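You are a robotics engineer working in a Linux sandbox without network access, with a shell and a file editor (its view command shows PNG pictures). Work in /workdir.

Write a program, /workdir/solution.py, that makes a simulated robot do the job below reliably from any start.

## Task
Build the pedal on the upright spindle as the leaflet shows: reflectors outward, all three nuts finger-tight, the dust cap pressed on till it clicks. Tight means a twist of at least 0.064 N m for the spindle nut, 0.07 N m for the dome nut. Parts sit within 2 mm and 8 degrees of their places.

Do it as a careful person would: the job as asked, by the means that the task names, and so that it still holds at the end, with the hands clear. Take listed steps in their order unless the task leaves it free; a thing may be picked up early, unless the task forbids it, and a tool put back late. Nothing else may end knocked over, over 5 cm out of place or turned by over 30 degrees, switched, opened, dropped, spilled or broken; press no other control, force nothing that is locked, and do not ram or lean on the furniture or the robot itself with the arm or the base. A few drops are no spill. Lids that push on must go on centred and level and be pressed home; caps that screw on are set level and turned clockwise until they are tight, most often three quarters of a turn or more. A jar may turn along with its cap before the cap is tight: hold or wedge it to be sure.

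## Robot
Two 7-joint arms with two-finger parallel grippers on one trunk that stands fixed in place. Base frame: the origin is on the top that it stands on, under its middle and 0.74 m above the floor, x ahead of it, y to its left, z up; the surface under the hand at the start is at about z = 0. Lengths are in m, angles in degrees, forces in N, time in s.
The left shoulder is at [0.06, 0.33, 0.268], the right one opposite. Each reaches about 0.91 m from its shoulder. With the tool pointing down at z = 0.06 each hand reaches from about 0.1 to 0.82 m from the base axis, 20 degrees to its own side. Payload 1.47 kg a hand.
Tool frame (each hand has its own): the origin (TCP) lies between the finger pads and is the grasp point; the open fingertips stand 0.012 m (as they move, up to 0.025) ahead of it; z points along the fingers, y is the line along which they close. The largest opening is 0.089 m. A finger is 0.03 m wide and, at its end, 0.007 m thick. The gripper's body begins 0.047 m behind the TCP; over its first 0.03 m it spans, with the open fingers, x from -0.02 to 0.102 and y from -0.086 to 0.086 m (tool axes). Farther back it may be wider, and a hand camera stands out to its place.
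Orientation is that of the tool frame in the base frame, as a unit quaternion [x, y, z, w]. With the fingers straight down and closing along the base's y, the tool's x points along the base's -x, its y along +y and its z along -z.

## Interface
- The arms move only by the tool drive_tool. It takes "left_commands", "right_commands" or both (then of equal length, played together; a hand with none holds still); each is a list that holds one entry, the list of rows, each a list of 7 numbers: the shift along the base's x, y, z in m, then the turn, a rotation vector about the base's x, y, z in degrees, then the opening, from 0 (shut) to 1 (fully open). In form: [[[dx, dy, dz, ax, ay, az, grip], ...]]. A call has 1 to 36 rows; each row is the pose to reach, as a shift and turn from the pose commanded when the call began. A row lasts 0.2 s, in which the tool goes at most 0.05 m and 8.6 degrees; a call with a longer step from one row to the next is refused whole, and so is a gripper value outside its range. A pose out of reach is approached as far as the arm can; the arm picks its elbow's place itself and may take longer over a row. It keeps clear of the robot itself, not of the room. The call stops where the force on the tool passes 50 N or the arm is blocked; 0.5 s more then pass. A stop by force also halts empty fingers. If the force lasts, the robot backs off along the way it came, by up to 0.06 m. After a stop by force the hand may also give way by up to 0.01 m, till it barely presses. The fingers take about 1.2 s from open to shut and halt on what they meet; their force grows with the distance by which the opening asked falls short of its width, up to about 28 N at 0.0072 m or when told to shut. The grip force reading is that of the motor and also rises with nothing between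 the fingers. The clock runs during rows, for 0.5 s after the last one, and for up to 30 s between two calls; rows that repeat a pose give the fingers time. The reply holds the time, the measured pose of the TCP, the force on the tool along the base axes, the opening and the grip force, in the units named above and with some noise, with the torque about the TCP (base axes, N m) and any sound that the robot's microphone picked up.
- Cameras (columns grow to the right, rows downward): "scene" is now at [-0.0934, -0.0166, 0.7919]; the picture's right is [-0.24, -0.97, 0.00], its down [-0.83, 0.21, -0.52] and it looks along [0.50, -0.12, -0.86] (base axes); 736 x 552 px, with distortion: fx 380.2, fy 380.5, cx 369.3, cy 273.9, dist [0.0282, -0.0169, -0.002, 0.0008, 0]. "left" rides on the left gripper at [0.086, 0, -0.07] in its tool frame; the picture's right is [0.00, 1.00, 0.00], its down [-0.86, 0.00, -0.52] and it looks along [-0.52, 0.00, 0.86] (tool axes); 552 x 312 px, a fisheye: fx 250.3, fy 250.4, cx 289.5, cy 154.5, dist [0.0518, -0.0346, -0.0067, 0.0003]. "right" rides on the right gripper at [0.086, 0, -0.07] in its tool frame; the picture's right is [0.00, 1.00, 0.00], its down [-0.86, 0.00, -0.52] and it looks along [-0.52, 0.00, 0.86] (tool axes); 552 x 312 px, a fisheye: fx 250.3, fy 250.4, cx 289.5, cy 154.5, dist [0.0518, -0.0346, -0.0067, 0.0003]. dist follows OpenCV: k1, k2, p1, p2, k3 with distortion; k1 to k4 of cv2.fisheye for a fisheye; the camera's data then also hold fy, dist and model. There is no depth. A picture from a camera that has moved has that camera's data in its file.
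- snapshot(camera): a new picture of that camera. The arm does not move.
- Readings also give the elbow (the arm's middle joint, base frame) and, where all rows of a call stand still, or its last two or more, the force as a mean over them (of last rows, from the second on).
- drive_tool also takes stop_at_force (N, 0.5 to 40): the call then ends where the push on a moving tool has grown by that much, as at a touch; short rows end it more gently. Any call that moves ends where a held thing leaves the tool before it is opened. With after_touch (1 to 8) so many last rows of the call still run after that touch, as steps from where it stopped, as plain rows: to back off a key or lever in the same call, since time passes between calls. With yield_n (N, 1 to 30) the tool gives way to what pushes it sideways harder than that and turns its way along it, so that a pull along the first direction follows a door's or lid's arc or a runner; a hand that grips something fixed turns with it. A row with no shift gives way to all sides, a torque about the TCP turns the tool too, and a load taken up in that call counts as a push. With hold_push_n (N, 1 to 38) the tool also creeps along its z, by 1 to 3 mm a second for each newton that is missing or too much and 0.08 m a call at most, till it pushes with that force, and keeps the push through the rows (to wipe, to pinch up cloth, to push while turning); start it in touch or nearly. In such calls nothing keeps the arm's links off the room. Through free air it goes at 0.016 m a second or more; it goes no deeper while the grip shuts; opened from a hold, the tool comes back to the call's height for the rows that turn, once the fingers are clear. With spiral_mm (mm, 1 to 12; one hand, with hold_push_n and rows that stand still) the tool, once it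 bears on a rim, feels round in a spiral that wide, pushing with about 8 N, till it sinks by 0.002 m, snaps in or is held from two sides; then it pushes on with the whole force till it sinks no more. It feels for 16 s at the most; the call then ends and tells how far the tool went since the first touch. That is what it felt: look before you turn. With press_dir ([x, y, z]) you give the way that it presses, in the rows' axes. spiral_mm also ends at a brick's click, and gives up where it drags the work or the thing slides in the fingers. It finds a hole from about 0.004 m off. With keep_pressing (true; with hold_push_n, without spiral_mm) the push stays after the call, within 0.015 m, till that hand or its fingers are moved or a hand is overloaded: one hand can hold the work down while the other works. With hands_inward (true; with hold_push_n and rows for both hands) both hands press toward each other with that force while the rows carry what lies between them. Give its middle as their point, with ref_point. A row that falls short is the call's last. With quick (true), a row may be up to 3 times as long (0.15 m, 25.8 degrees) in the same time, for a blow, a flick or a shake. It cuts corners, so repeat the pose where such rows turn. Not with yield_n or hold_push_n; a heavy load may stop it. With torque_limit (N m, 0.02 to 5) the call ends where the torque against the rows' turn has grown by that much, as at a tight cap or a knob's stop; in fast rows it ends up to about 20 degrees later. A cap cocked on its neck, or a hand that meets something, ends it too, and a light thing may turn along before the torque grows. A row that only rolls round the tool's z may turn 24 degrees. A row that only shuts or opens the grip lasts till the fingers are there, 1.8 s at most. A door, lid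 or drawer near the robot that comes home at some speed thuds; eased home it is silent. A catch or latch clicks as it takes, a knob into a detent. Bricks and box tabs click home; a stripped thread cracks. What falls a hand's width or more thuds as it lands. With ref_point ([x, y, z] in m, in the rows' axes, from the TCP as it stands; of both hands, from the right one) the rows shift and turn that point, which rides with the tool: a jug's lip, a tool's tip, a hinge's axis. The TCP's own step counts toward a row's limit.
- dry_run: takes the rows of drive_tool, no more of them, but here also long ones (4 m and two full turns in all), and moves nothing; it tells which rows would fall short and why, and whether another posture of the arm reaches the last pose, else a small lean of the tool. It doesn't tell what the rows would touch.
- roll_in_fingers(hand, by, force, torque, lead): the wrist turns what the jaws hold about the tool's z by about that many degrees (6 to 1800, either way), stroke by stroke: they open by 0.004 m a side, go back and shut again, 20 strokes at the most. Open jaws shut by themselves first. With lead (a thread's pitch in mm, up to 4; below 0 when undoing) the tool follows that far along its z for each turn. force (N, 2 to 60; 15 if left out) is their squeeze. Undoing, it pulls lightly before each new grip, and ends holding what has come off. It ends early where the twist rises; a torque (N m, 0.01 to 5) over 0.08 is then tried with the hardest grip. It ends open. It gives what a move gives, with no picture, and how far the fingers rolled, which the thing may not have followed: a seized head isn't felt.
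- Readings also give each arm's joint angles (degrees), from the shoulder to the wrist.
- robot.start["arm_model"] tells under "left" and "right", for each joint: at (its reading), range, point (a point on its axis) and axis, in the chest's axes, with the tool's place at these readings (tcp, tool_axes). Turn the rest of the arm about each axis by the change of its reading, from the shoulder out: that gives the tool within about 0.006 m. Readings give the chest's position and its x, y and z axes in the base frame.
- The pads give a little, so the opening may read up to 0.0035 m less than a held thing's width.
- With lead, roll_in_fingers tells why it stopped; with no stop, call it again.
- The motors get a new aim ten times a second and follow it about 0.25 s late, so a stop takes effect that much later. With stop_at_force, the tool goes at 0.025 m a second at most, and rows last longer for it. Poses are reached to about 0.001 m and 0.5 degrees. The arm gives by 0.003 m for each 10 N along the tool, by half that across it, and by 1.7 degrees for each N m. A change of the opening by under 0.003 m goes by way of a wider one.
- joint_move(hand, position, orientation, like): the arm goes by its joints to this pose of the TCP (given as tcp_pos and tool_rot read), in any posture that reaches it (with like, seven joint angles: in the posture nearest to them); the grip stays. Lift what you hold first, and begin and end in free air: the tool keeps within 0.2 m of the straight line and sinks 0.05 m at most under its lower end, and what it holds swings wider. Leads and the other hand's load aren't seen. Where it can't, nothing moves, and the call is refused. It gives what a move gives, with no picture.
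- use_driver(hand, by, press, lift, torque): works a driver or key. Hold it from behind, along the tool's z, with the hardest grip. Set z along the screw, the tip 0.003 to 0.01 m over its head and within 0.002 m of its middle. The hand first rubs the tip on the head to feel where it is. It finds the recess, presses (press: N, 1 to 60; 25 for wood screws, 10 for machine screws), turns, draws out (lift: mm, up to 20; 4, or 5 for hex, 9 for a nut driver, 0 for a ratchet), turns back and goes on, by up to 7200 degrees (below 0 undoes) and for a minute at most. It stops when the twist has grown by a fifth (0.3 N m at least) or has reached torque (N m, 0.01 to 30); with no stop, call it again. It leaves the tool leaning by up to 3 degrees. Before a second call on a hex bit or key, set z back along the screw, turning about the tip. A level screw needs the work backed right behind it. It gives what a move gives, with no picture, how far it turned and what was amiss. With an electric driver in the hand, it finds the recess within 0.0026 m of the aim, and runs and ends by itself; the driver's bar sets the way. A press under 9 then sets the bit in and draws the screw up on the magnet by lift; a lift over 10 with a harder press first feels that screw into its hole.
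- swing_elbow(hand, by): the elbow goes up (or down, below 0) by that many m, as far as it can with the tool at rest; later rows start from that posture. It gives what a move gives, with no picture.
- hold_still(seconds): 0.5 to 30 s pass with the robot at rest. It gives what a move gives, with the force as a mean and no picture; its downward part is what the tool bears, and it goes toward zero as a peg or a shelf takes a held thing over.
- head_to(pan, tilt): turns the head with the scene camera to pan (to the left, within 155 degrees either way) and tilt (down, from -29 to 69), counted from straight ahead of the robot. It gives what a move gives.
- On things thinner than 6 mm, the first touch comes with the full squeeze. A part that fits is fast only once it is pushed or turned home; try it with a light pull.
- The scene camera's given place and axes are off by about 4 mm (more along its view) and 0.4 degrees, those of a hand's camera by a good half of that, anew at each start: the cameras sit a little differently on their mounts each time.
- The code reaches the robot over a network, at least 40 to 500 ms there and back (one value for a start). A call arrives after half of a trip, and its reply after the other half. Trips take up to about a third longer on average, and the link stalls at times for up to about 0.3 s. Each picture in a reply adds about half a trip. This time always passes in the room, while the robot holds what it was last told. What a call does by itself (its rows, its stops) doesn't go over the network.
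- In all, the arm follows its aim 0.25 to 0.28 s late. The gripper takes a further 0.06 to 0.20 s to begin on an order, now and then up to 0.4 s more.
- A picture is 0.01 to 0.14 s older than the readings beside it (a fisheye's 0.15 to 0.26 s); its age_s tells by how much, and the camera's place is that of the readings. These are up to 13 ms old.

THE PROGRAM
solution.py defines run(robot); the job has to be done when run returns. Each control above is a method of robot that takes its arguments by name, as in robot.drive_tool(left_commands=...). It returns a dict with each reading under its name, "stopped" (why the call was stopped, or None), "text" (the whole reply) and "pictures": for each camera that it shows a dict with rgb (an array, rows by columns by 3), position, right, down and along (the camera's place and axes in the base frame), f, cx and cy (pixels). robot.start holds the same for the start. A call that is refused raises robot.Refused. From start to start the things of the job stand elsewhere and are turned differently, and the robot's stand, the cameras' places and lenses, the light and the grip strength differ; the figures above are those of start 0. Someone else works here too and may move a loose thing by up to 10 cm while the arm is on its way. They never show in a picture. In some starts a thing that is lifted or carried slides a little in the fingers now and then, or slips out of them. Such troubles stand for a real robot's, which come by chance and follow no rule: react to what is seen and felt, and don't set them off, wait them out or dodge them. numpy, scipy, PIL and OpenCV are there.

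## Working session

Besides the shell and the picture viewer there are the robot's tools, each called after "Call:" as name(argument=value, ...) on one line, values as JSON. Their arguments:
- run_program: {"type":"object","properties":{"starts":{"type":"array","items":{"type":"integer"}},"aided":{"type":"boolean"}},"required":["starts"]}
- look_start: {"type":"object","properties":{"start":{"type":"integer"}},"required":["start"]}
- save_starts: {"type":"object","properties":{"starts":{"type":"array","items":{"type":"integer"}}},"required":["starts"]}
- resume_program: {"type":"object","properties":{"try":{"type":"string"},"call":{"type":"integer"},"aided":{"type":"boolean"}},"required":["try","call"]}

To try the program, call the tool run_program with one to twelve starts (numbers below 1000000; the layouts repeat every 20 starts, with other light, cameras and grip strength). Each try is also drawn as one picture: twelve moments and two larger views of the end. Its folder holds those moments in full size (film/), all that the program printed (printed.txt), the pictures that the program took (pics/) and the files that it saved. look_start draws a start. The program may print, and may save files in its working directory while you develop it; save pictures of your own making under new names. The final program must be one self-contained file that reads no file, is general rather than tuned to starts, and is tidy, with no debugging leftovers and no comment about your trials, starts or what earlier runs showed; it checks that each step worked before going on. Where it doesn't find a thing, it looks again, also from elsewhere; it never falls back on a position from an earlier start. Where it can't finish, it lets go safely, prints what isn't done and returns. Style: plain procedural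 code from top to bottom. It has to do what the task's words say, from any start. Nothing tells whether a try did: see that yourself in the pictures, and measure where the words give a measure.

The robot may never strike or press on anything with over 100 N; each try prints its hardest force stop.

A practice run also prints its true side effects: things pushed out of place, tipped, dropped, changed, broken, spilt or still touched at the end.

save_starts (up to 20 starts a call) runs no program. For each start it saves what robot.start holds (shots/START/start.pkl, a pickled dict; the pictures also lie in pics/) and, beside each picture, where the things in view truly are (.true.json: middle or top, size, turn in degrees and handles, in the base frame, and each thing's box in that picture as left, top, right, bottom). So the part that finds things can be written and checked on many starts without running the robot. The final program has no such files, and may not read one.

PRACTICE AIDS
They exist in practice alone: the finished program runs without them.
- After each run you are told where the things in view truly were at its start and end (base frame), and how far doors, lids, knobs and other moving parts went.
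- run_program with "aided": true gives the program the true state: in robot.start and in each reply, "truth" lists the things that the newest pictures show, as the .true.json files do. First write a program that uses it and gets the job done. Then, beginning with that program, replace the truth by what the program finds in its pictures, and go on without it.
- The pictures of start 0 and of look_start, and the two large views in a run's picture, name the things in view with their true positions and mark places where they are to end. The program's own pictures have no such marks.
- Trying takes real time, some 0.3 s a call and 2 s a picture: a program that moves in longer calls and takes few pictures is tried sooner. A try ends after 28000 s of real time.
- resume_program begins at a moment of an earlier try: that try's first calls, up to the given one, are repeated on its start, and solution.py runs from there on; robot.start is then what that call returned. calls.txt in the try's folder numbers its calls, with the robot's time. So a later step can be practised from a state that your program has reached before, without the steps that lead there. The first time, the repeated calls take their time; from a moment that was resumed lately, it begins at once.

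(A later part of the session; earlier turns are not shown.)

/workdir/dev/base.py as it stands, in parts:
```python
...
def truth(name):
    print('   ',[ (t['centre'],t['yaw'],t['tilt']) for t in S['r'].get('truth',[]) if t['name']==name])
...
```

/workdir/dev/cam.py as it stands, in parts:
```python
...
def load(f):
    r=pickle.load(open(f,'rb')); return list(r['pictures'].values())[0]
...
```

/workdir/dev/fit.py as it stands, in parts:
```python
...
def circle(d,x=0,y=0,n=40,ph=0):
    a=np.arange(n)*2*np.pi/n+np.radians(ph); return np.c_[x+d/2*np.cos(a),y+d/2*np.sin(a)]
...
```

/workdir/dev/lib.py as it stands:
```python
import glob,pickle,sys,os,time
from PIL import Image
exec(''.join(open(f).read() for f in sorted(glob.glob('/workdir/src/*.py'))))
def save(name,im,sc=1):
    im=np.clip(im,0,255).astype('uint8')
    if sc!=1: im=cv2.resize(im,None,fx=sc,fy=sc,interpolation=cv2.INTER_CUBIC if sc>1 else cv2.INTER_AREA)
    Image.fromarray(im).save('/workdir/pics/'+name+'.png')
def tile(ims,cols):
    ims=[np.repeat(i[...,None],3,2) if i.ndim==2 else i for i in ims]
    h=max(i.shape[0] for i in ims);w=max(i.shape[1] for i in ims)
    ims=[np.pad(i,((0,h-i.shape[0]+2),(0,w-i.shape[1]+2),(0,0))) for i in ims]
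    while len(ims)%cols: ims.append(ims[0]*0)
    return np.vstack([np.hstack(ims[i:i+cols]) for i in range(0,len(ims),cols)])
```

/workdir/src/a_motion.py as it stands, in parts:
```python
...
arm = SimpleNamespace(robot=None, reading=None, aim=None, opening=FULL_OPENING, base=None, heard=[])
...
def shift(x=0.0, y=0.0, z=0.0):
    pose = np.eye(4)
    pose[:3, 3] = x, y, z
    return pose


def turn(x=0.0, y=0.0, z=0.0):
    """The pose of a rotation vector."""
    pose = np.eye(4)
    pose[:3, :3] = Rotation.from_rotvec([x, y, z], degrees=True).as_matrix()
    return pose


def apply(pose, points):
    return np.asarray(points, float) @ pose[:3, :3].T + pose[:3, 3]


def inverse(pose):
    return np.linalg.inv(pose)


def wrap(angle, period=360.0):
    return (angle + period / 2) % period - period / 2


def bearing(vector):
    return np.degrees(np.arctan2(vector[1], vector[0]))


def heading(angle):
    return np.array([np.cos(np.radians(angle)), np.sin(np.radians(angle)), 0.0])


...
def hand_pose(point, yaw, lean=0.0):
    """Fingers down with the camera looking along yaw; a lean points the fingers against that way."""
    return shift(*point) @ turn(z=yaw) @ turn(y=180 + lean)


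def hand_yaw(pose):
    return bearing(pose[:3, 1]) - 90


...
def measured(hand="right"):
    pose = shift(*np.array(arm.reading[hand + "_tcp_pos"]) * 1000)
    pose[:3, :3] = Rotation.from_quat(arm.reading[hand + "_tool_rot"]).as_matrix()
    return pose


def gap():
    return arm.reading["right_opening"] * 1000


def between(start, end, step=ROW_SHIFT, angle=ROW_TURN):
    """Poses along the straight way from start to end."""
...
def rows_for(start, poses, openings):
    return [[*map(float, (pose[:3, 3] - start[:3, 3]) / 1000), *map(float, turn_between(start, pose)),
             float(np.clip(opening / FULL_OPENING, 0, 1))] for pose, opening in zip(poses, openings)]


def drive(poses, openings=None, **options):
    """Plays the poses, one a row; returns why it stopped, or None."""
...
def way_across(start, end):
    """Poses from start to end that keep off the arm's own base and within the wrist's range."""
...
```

View /workdir/pics/a.png

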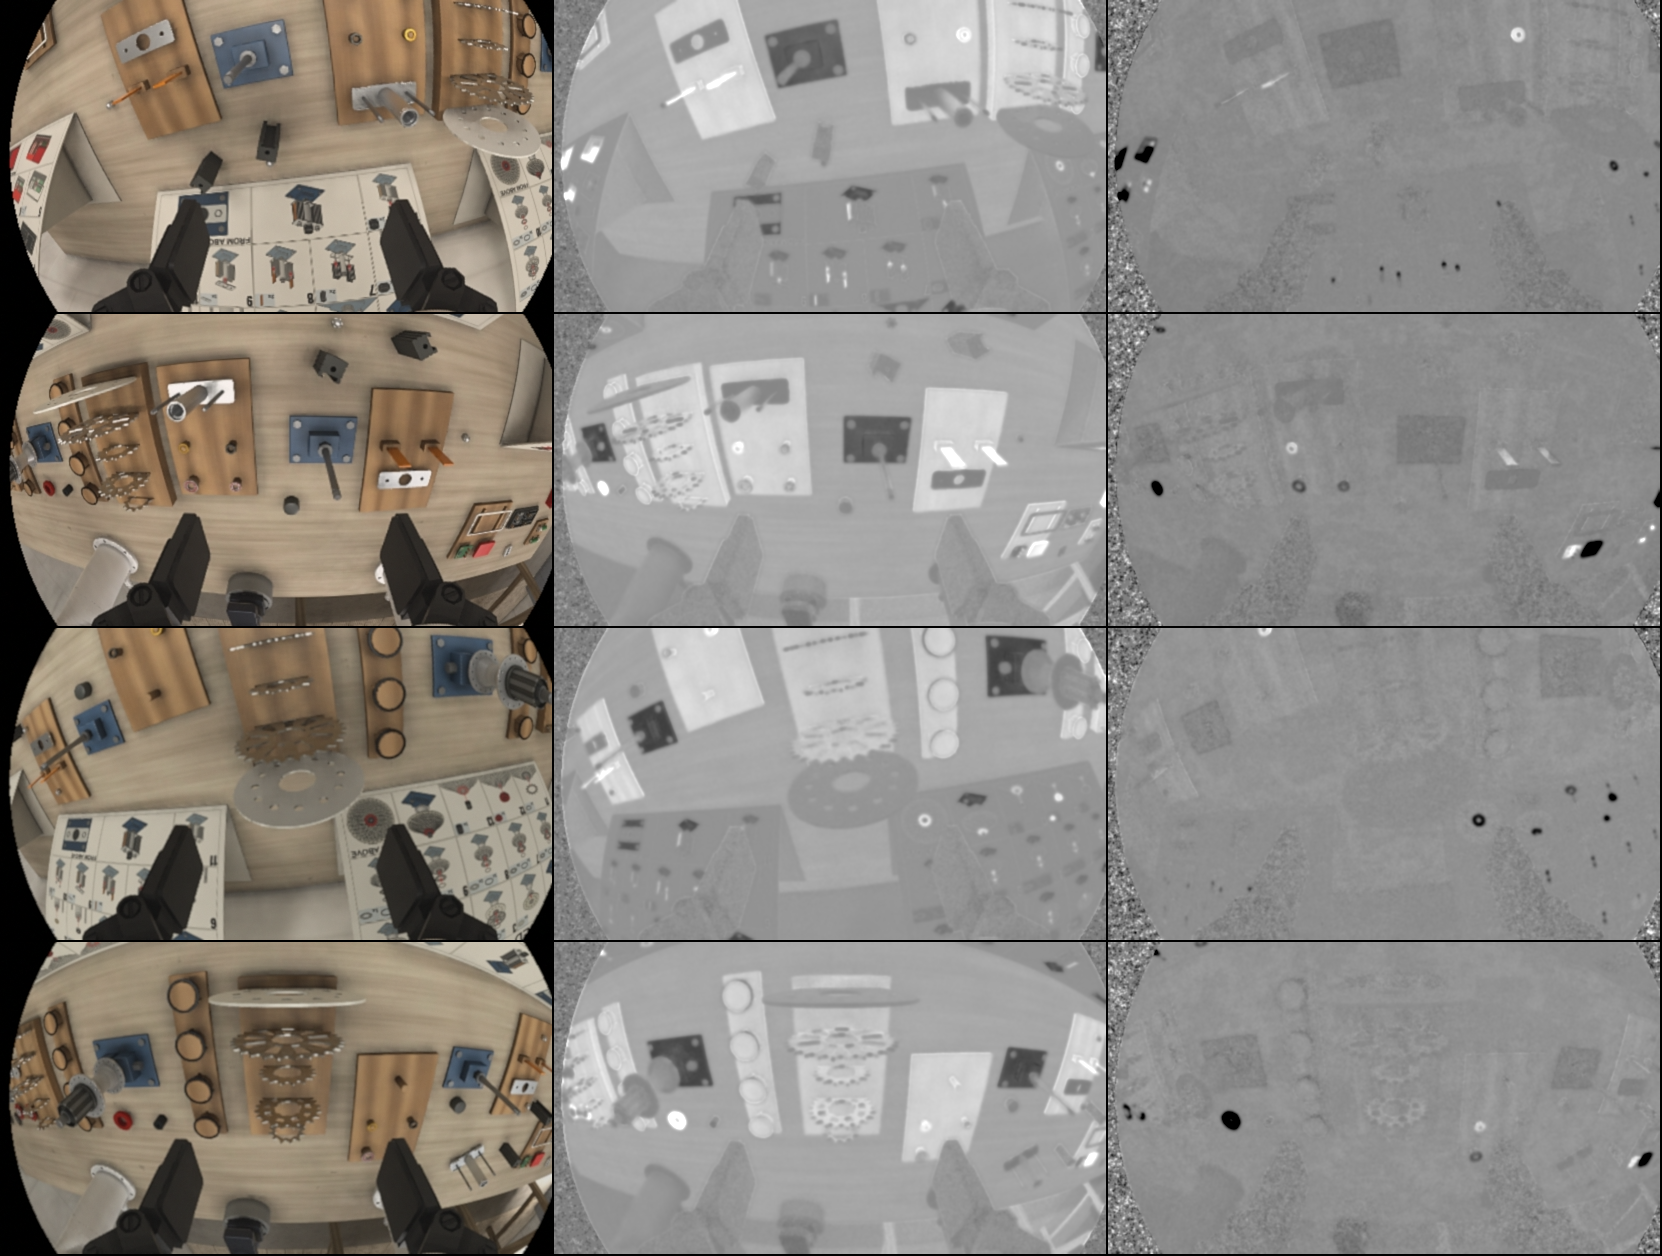

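```bash
cd /workdir; cat > src/b_camera.py <<'E'


# ---------------------------------------------------------------- the hand's shape

def tip_length(opening):
    """How far the fingertips stand ahead of the TCP."""
    return 25.0 - 13.0 * (max(opening - 12.0, 0.0) / 77.0) ** 2.2


def hand_boxes(opening):
    """Boxes (x range, y range, z range) round the fingers, knuckles, body and camera, in the tool frame."""
    half, tip = opening / 2, tip_length(opening)
    boxes = []
    for side in (-1, 1):
        boxes += [((-16, 16), (side * half, side * (half + 7)), (tip - 40, tip)),
                  ((-8, 8), (side * half, side * (half + 14)), (tip - 40, tip - 13)),
                  ((-18, 18), (side * half, side * (half + 26)), (tip - 52, tip - 34)),
                  ((-18, 18), (side * half, side * (half * 0.65 + 58)), (-60, tip - 52))]
    return boxes + [((-38, 38), (-52, 52), (-150, -47)), ((38, 102), (-22, 22), (-110, -55)),
                    ((-62, -38), (-30, 30), (-130, -85))]


def box_points(box, step):
    axes = [np.linspace(low, high, int(abs(high - low) / step) + 2) for low, high in box]
    return np.stack(np.meshgrid(*axes), -1).reshape(-1, 3)


# ---------------------------------------------------------------- the hand's camera

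camera = SimpleNamespace(mount=np.eye(4), table_colour=None)


def make_view(picture, tool, opening):
    """A picture with its camera's place as given, and the pose and opening of the hand that took it."""
    pose = shift(*np.array(picture["position"]) * 1000)
    axes = np.array([picture["right"], picture["down"], picture["along"]]).T
    pose[:3, :3] = Rotation.from_matrix(axes).as_matrix()
    rgb = picture["rgb"].astype(np.float32)
    view = SimpleNamespace(rgb=rgb, pose=pose, tool=tool, opening=opening, dist=picture["dist"],
                           focal=np.array([picture["f"], picture["fy"]]),
                           centre=np.array([picture["cx"], picture["cy"]]),
                           light=cv2.GaussianBlur((rgb / 150) ** 2.2 * 68, (0, 0), 0.5))
    view.open_sight = open_sight(view)
    view.colour = colour_against_table(view)
    return view


def eye(view):
    return (view.pose @ camera.mount)[:3, 3]


def project(view, points):
    """Where points of the base frame appear in the fisheye picture."""
    pose = view.pose @ camera.mount
    local = (points - pose[:3, 3]) @ pose[:3, :3]
    off_axis = np.maximum(np.hypot(local[..., 0], local[..., 1]), 1e-9)
    angle = np.minimum(np.arctan2(off_axis, local[..., 2]), 1.3)
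    k, square = view.dist, angle * angle
    radius = angle * (1 + square * (k[0] + square * (k[1] + square * (k[2] + square * k[3]))))
    return local[..., :2] * (radius / off_axis)[..., None] * view.focal + view.centre


def sample(image, pixels, method=cv2.INTER_LINEAR):
    """The image's values at an array of pixels of any shape; zero outside of it."""
    flat = pixels.reshape(-1, 2).astype(np.float32)
    padded = np.pad(flat, ((0, 1024 - len(flat) % 1024), (0, 0))).reshape(-1, 1024, 2)
    values = cv2.remap(image, padded, None, method).reshape(-1, *image.shape[2:])
    return values[:len(flat)].reshape(*pixels.shape[:-1], *image.shape[2:])


def open_sight(view):
    """1 for the pixels that show the room, 0 for the lens's rim and the fingers."""
    mask = np.zeros(view.rgb.shape[:2], np.uint8)
    cv2.circle(mask, tuple(map(int, view.centre)), int(view.focal[0] * 1.06), 1, -1)
    mask[:2] = mask[-2:] = mask[:, :2] = mask[:, -2:] = 0
    fingers = np.zeros_like(mask)
    for box in hand_boxes(view.opening)[:8]:
        outline = cv2.convexHull(np.round(project(view, apply(view.tool, box_points(box, 12)))).astype(np.int32))
        cv2.fillConvexPoly(fingers, outline, 1)
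    margin = 3 if camera.mount[:3, 3].any() else 17
    return (mask * (1 - cv2.dilate(fingers, np.ones((margin, margin), np.uint8)))).astype(np.float32)


def colour_against_table(view):
    """Lightness, warmth and greenness of each pixel, as logarithms that are zero on the bare table."""
    red, green, blue = np.log(cv2.GaussianBlur(view.rgb, (0, 0), 0.6) + 4).transpose(2, 0, 1)
    colour = np.stack([green, red - blue, green - (red + blue) / 2], -1)
    lit = colour[(view.open_sight > 0) & (green > 4.3)]
    if camera.table_colour is None:
        return colour
    table = lit[np.abs(lit[:, 1] - camera.table_colour[1]) < 0.05]
    lightness = np.median(table[:, 0]) if len(table) > 5000 else camera.table_colour[0]
    return colour - np.float32([lightness, *camera.table_colour[1:]])


def learn_table_colour(views):
    """The commonest colour at table height is the table's."""
    spots = plane((100, -600), (450, 100), 5, 0)
    seen = np.vstack([sample(view.colour, project(view, spots))[sample(view.open_sight, project(view, spots)) > 0.99]
                      for view in views])
    counts, edges = np.histogram(seen[:, 1], np.arange(-0.5, 1.5, 0.02))
    commonest = edges[np.argmax(ndimage.gaussian_filter1d(counts, 1))] + 0.01
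    camera.table_colour = np.median(seen[np.abs(seen[:, 1] - commonest) < 0.05], axis=0)
    for view in views:
        view.colour = colour_against_table(view)


def plane(low, high, step, z):
    xs, ys = np.arange(low[0], high[0], step), np.arange(low[1], high[1], step)
    return np.stack(np.broadcast_arrays(xs[:, None], ys[None, :], float(z)), -1)


def share_of_views(views, images, points):
    """The mean of the views' images at the points, over the views that see them, and the number of those."""
    total, count = 0.0, 0.0
    for view, image in zip(views, images):
        pixels = project(view, points)
        total = total + sample(image * view.open_sight, pixels)
        count = count + sample(view.open_sight, pixels)
    return total / np.maximum(count, 1.0), count
E
cat > dev/standrough.py <<'E'

def rough_stand(views):
    grid=plane((0,-750),(620,250),2,6)
    share,count=share_of_views(views,[np.float32(v.colour[...,1]<-0.4) for v in views],grid)
    m=cv2.morphologyEx(np.uint8((share>0.5)&(count>2.5)),cv2.MORPH_CLOSE,np.ones((7,7),np.uint8))
    out=[]
    for c in cv2.findContours(m,cv2.RETR_EXTERNAL,cv2.CHAIN_APPROX_NONE)[0]:
        (cx,cy),(w,h),ang=cv2.minAreaRect(grid[c[:,0,1],c[:,0,0],:2].astype(np.float32))
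        if w>h: w,h,ang=h,w,ang+90
        if w>30: out.append((abs(w-70)+abs(h-90),cx,cy,wrap(ang,180),w,h))
    return sorted(out)
E
cat > dev/t4.py <<'E'
exec(open('/workdir/dev/lib.py').read()); exec(open('/workdir/dev/standrough.py').read())
def toolof(p):
    v=shift(*np.array(p['position'])*1000); v[:3,:3]=np.array([p['right'],p['down'],p['along']]).T
    c=shift(86,0,-70); a=np.radians(31.2); c[:3,:3]=np.array([[0,1,0],[-np.cos(a),0,-np.sin(a)],[-np.sin(a),0,np.cos(a)]]).T
    return v@inverse(c)
ims=[]
for s in (0,9):
    d=pickle.load(open(f'runs/014_start{s}/survey.pkl','rb'))
    camera.table_colour=None
    V=[make_view(p,toolof(p),89) for p in d['pics']]
    learn_table_colour(V); print(camera.table_colour)
    print(np.round(rough_stand(V),1))
    ims.append(V[3].rgb*(0.5+0.5*V[3].open_sight[...,None])*1.3+40*(1-V[3].open_sight[...,None]))
import json
camera.mount=shift(-3.2,-2.33,-2.66)@turn(-0.07,0.12,-0.19)
for f in sorted(glob.glob('runs/013_start0/pics/*right.png'))[2:14:3]:
    p=json.load(open(f[:-3]+'json')); print(p.keys()) if len(ims)==2 else 0
    ims.append(np.array(Image.open(f))[...,:3]*1.3)
save('a',tile(ims,3))
E
python dev/t4.py; cat runs/013_start0/pics/000_right.json
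```

```text
[4.9995117  0.28037566 0.02610709]
[[   8.  349. -131.    0.   66.   86.]]
[4.9508786  0.25571978 0.03665847]
[[   8.  349. -379.    0.   66.   86.]
 [  16.  357.  155.    0.   78.   98.]]
dict_keys(['position', 'right', 'down', 'along', 'f', 'cx', 'cy', 'fy', 'dist', 'model', 'age_s'])
{"position": [0.2692, -0.2984, 0.4492], "right": [-0.0016, 1.0, 0.0017], "down": [0.8554, 0.0006, 0.518], "along": [0.518, 0.0023, -0.8554], "f": 250.3, "cx": 289.5, "cy": 154.5, "fy": 250.4, "dist": [0.0518, -0.0346, -0.0067, 0.0003], "model": "fisheye", "age_s": 0.217}
```

View /workdir/pics/a.png

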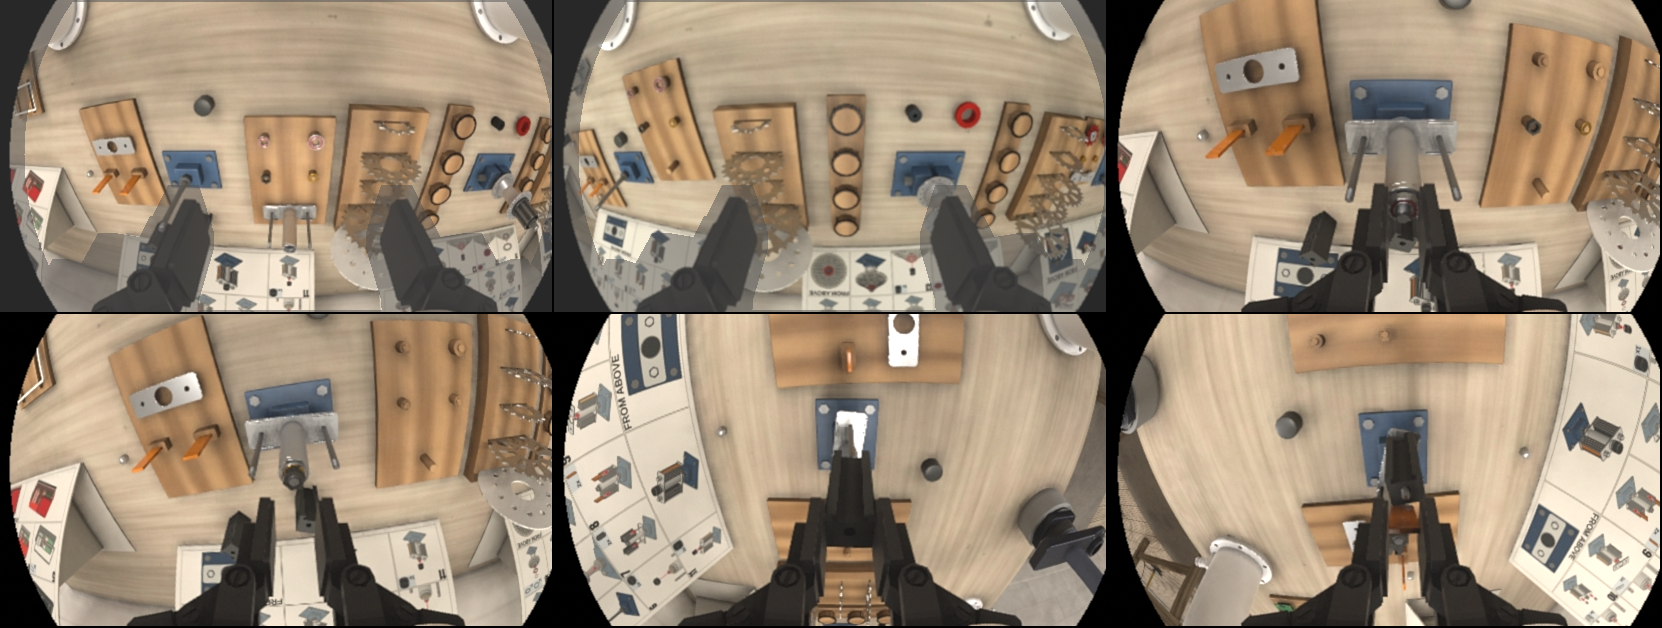

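```bash
cd /workdir; cat > dev/s1.py <<'E'

import pickle
def run(robot):
    arm.robot=robot; arm.reading=robot.start; arm.aim=measured()
    arm.base=np.array([60.,-330,0])
    L=measured('left')
    ps=between(L,hand_pose([250,450,350],30))
    arm.reading=robot.drive_tool(left_commands=[rows_for(L,ps,[89]*len(ps))])
    out=[];truth={}
    def look(P):
        ps=way_across(arm.aim,P)
        s=drive(ps+[P])
        r=robot.snapshot(camera='right')
        out.append((r['pictures']['right'],measured(),gap()))
        for t in r.get('truth',[]): truth[(t['name'],tuple(np.round(t['centre'],2)))]=t
        if s: print(P[:3,3],hand_yaw(P),np.round(arm.reading['right_joint angles']).astype(int).tolist(),s)
    V=[(400,-150,-15),(400,50,0),(220,50,0),(230,-130,0),(240,-150,-180),(240,50,-180),(420,50,-180),(420,-150,-180),(420,-350,-180),(280,-340,-180),(250,-550,-180),
       (420,-550,-180),(400,-350,30),(400,-550,10),(230,-550,0)]
    for x,y,yaw in V: look(hand_pose([x,y,300],yaw))
    W=[make_view(*o) for o in out]; learn_table_colour(W)
    c=[r for r in rough_stand(W) if r[2]<20][0]; print(np.round(c))
    S=np.array([c[1],c[2],0]); az=bearing(S-arm.base)
    drive(way_across(arm.aim,hand_pose(S+[0,0,300],az+30)))
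    for k in range(6):
        y=az+30+60*k
        look(hand_pose(S+[0,0,(175,210)[k%2]]+heading(y+90)*(30,-30,0)[k%3],y))
    pickle.dump(dict(pics=out,truth=list(truth.values())),open('survey.pkl','wb'))
E
cat src/a_motion.py src/b_camera.py dev/standrough.py dev/s1.py > solution.py
```

```text
(no output)
```

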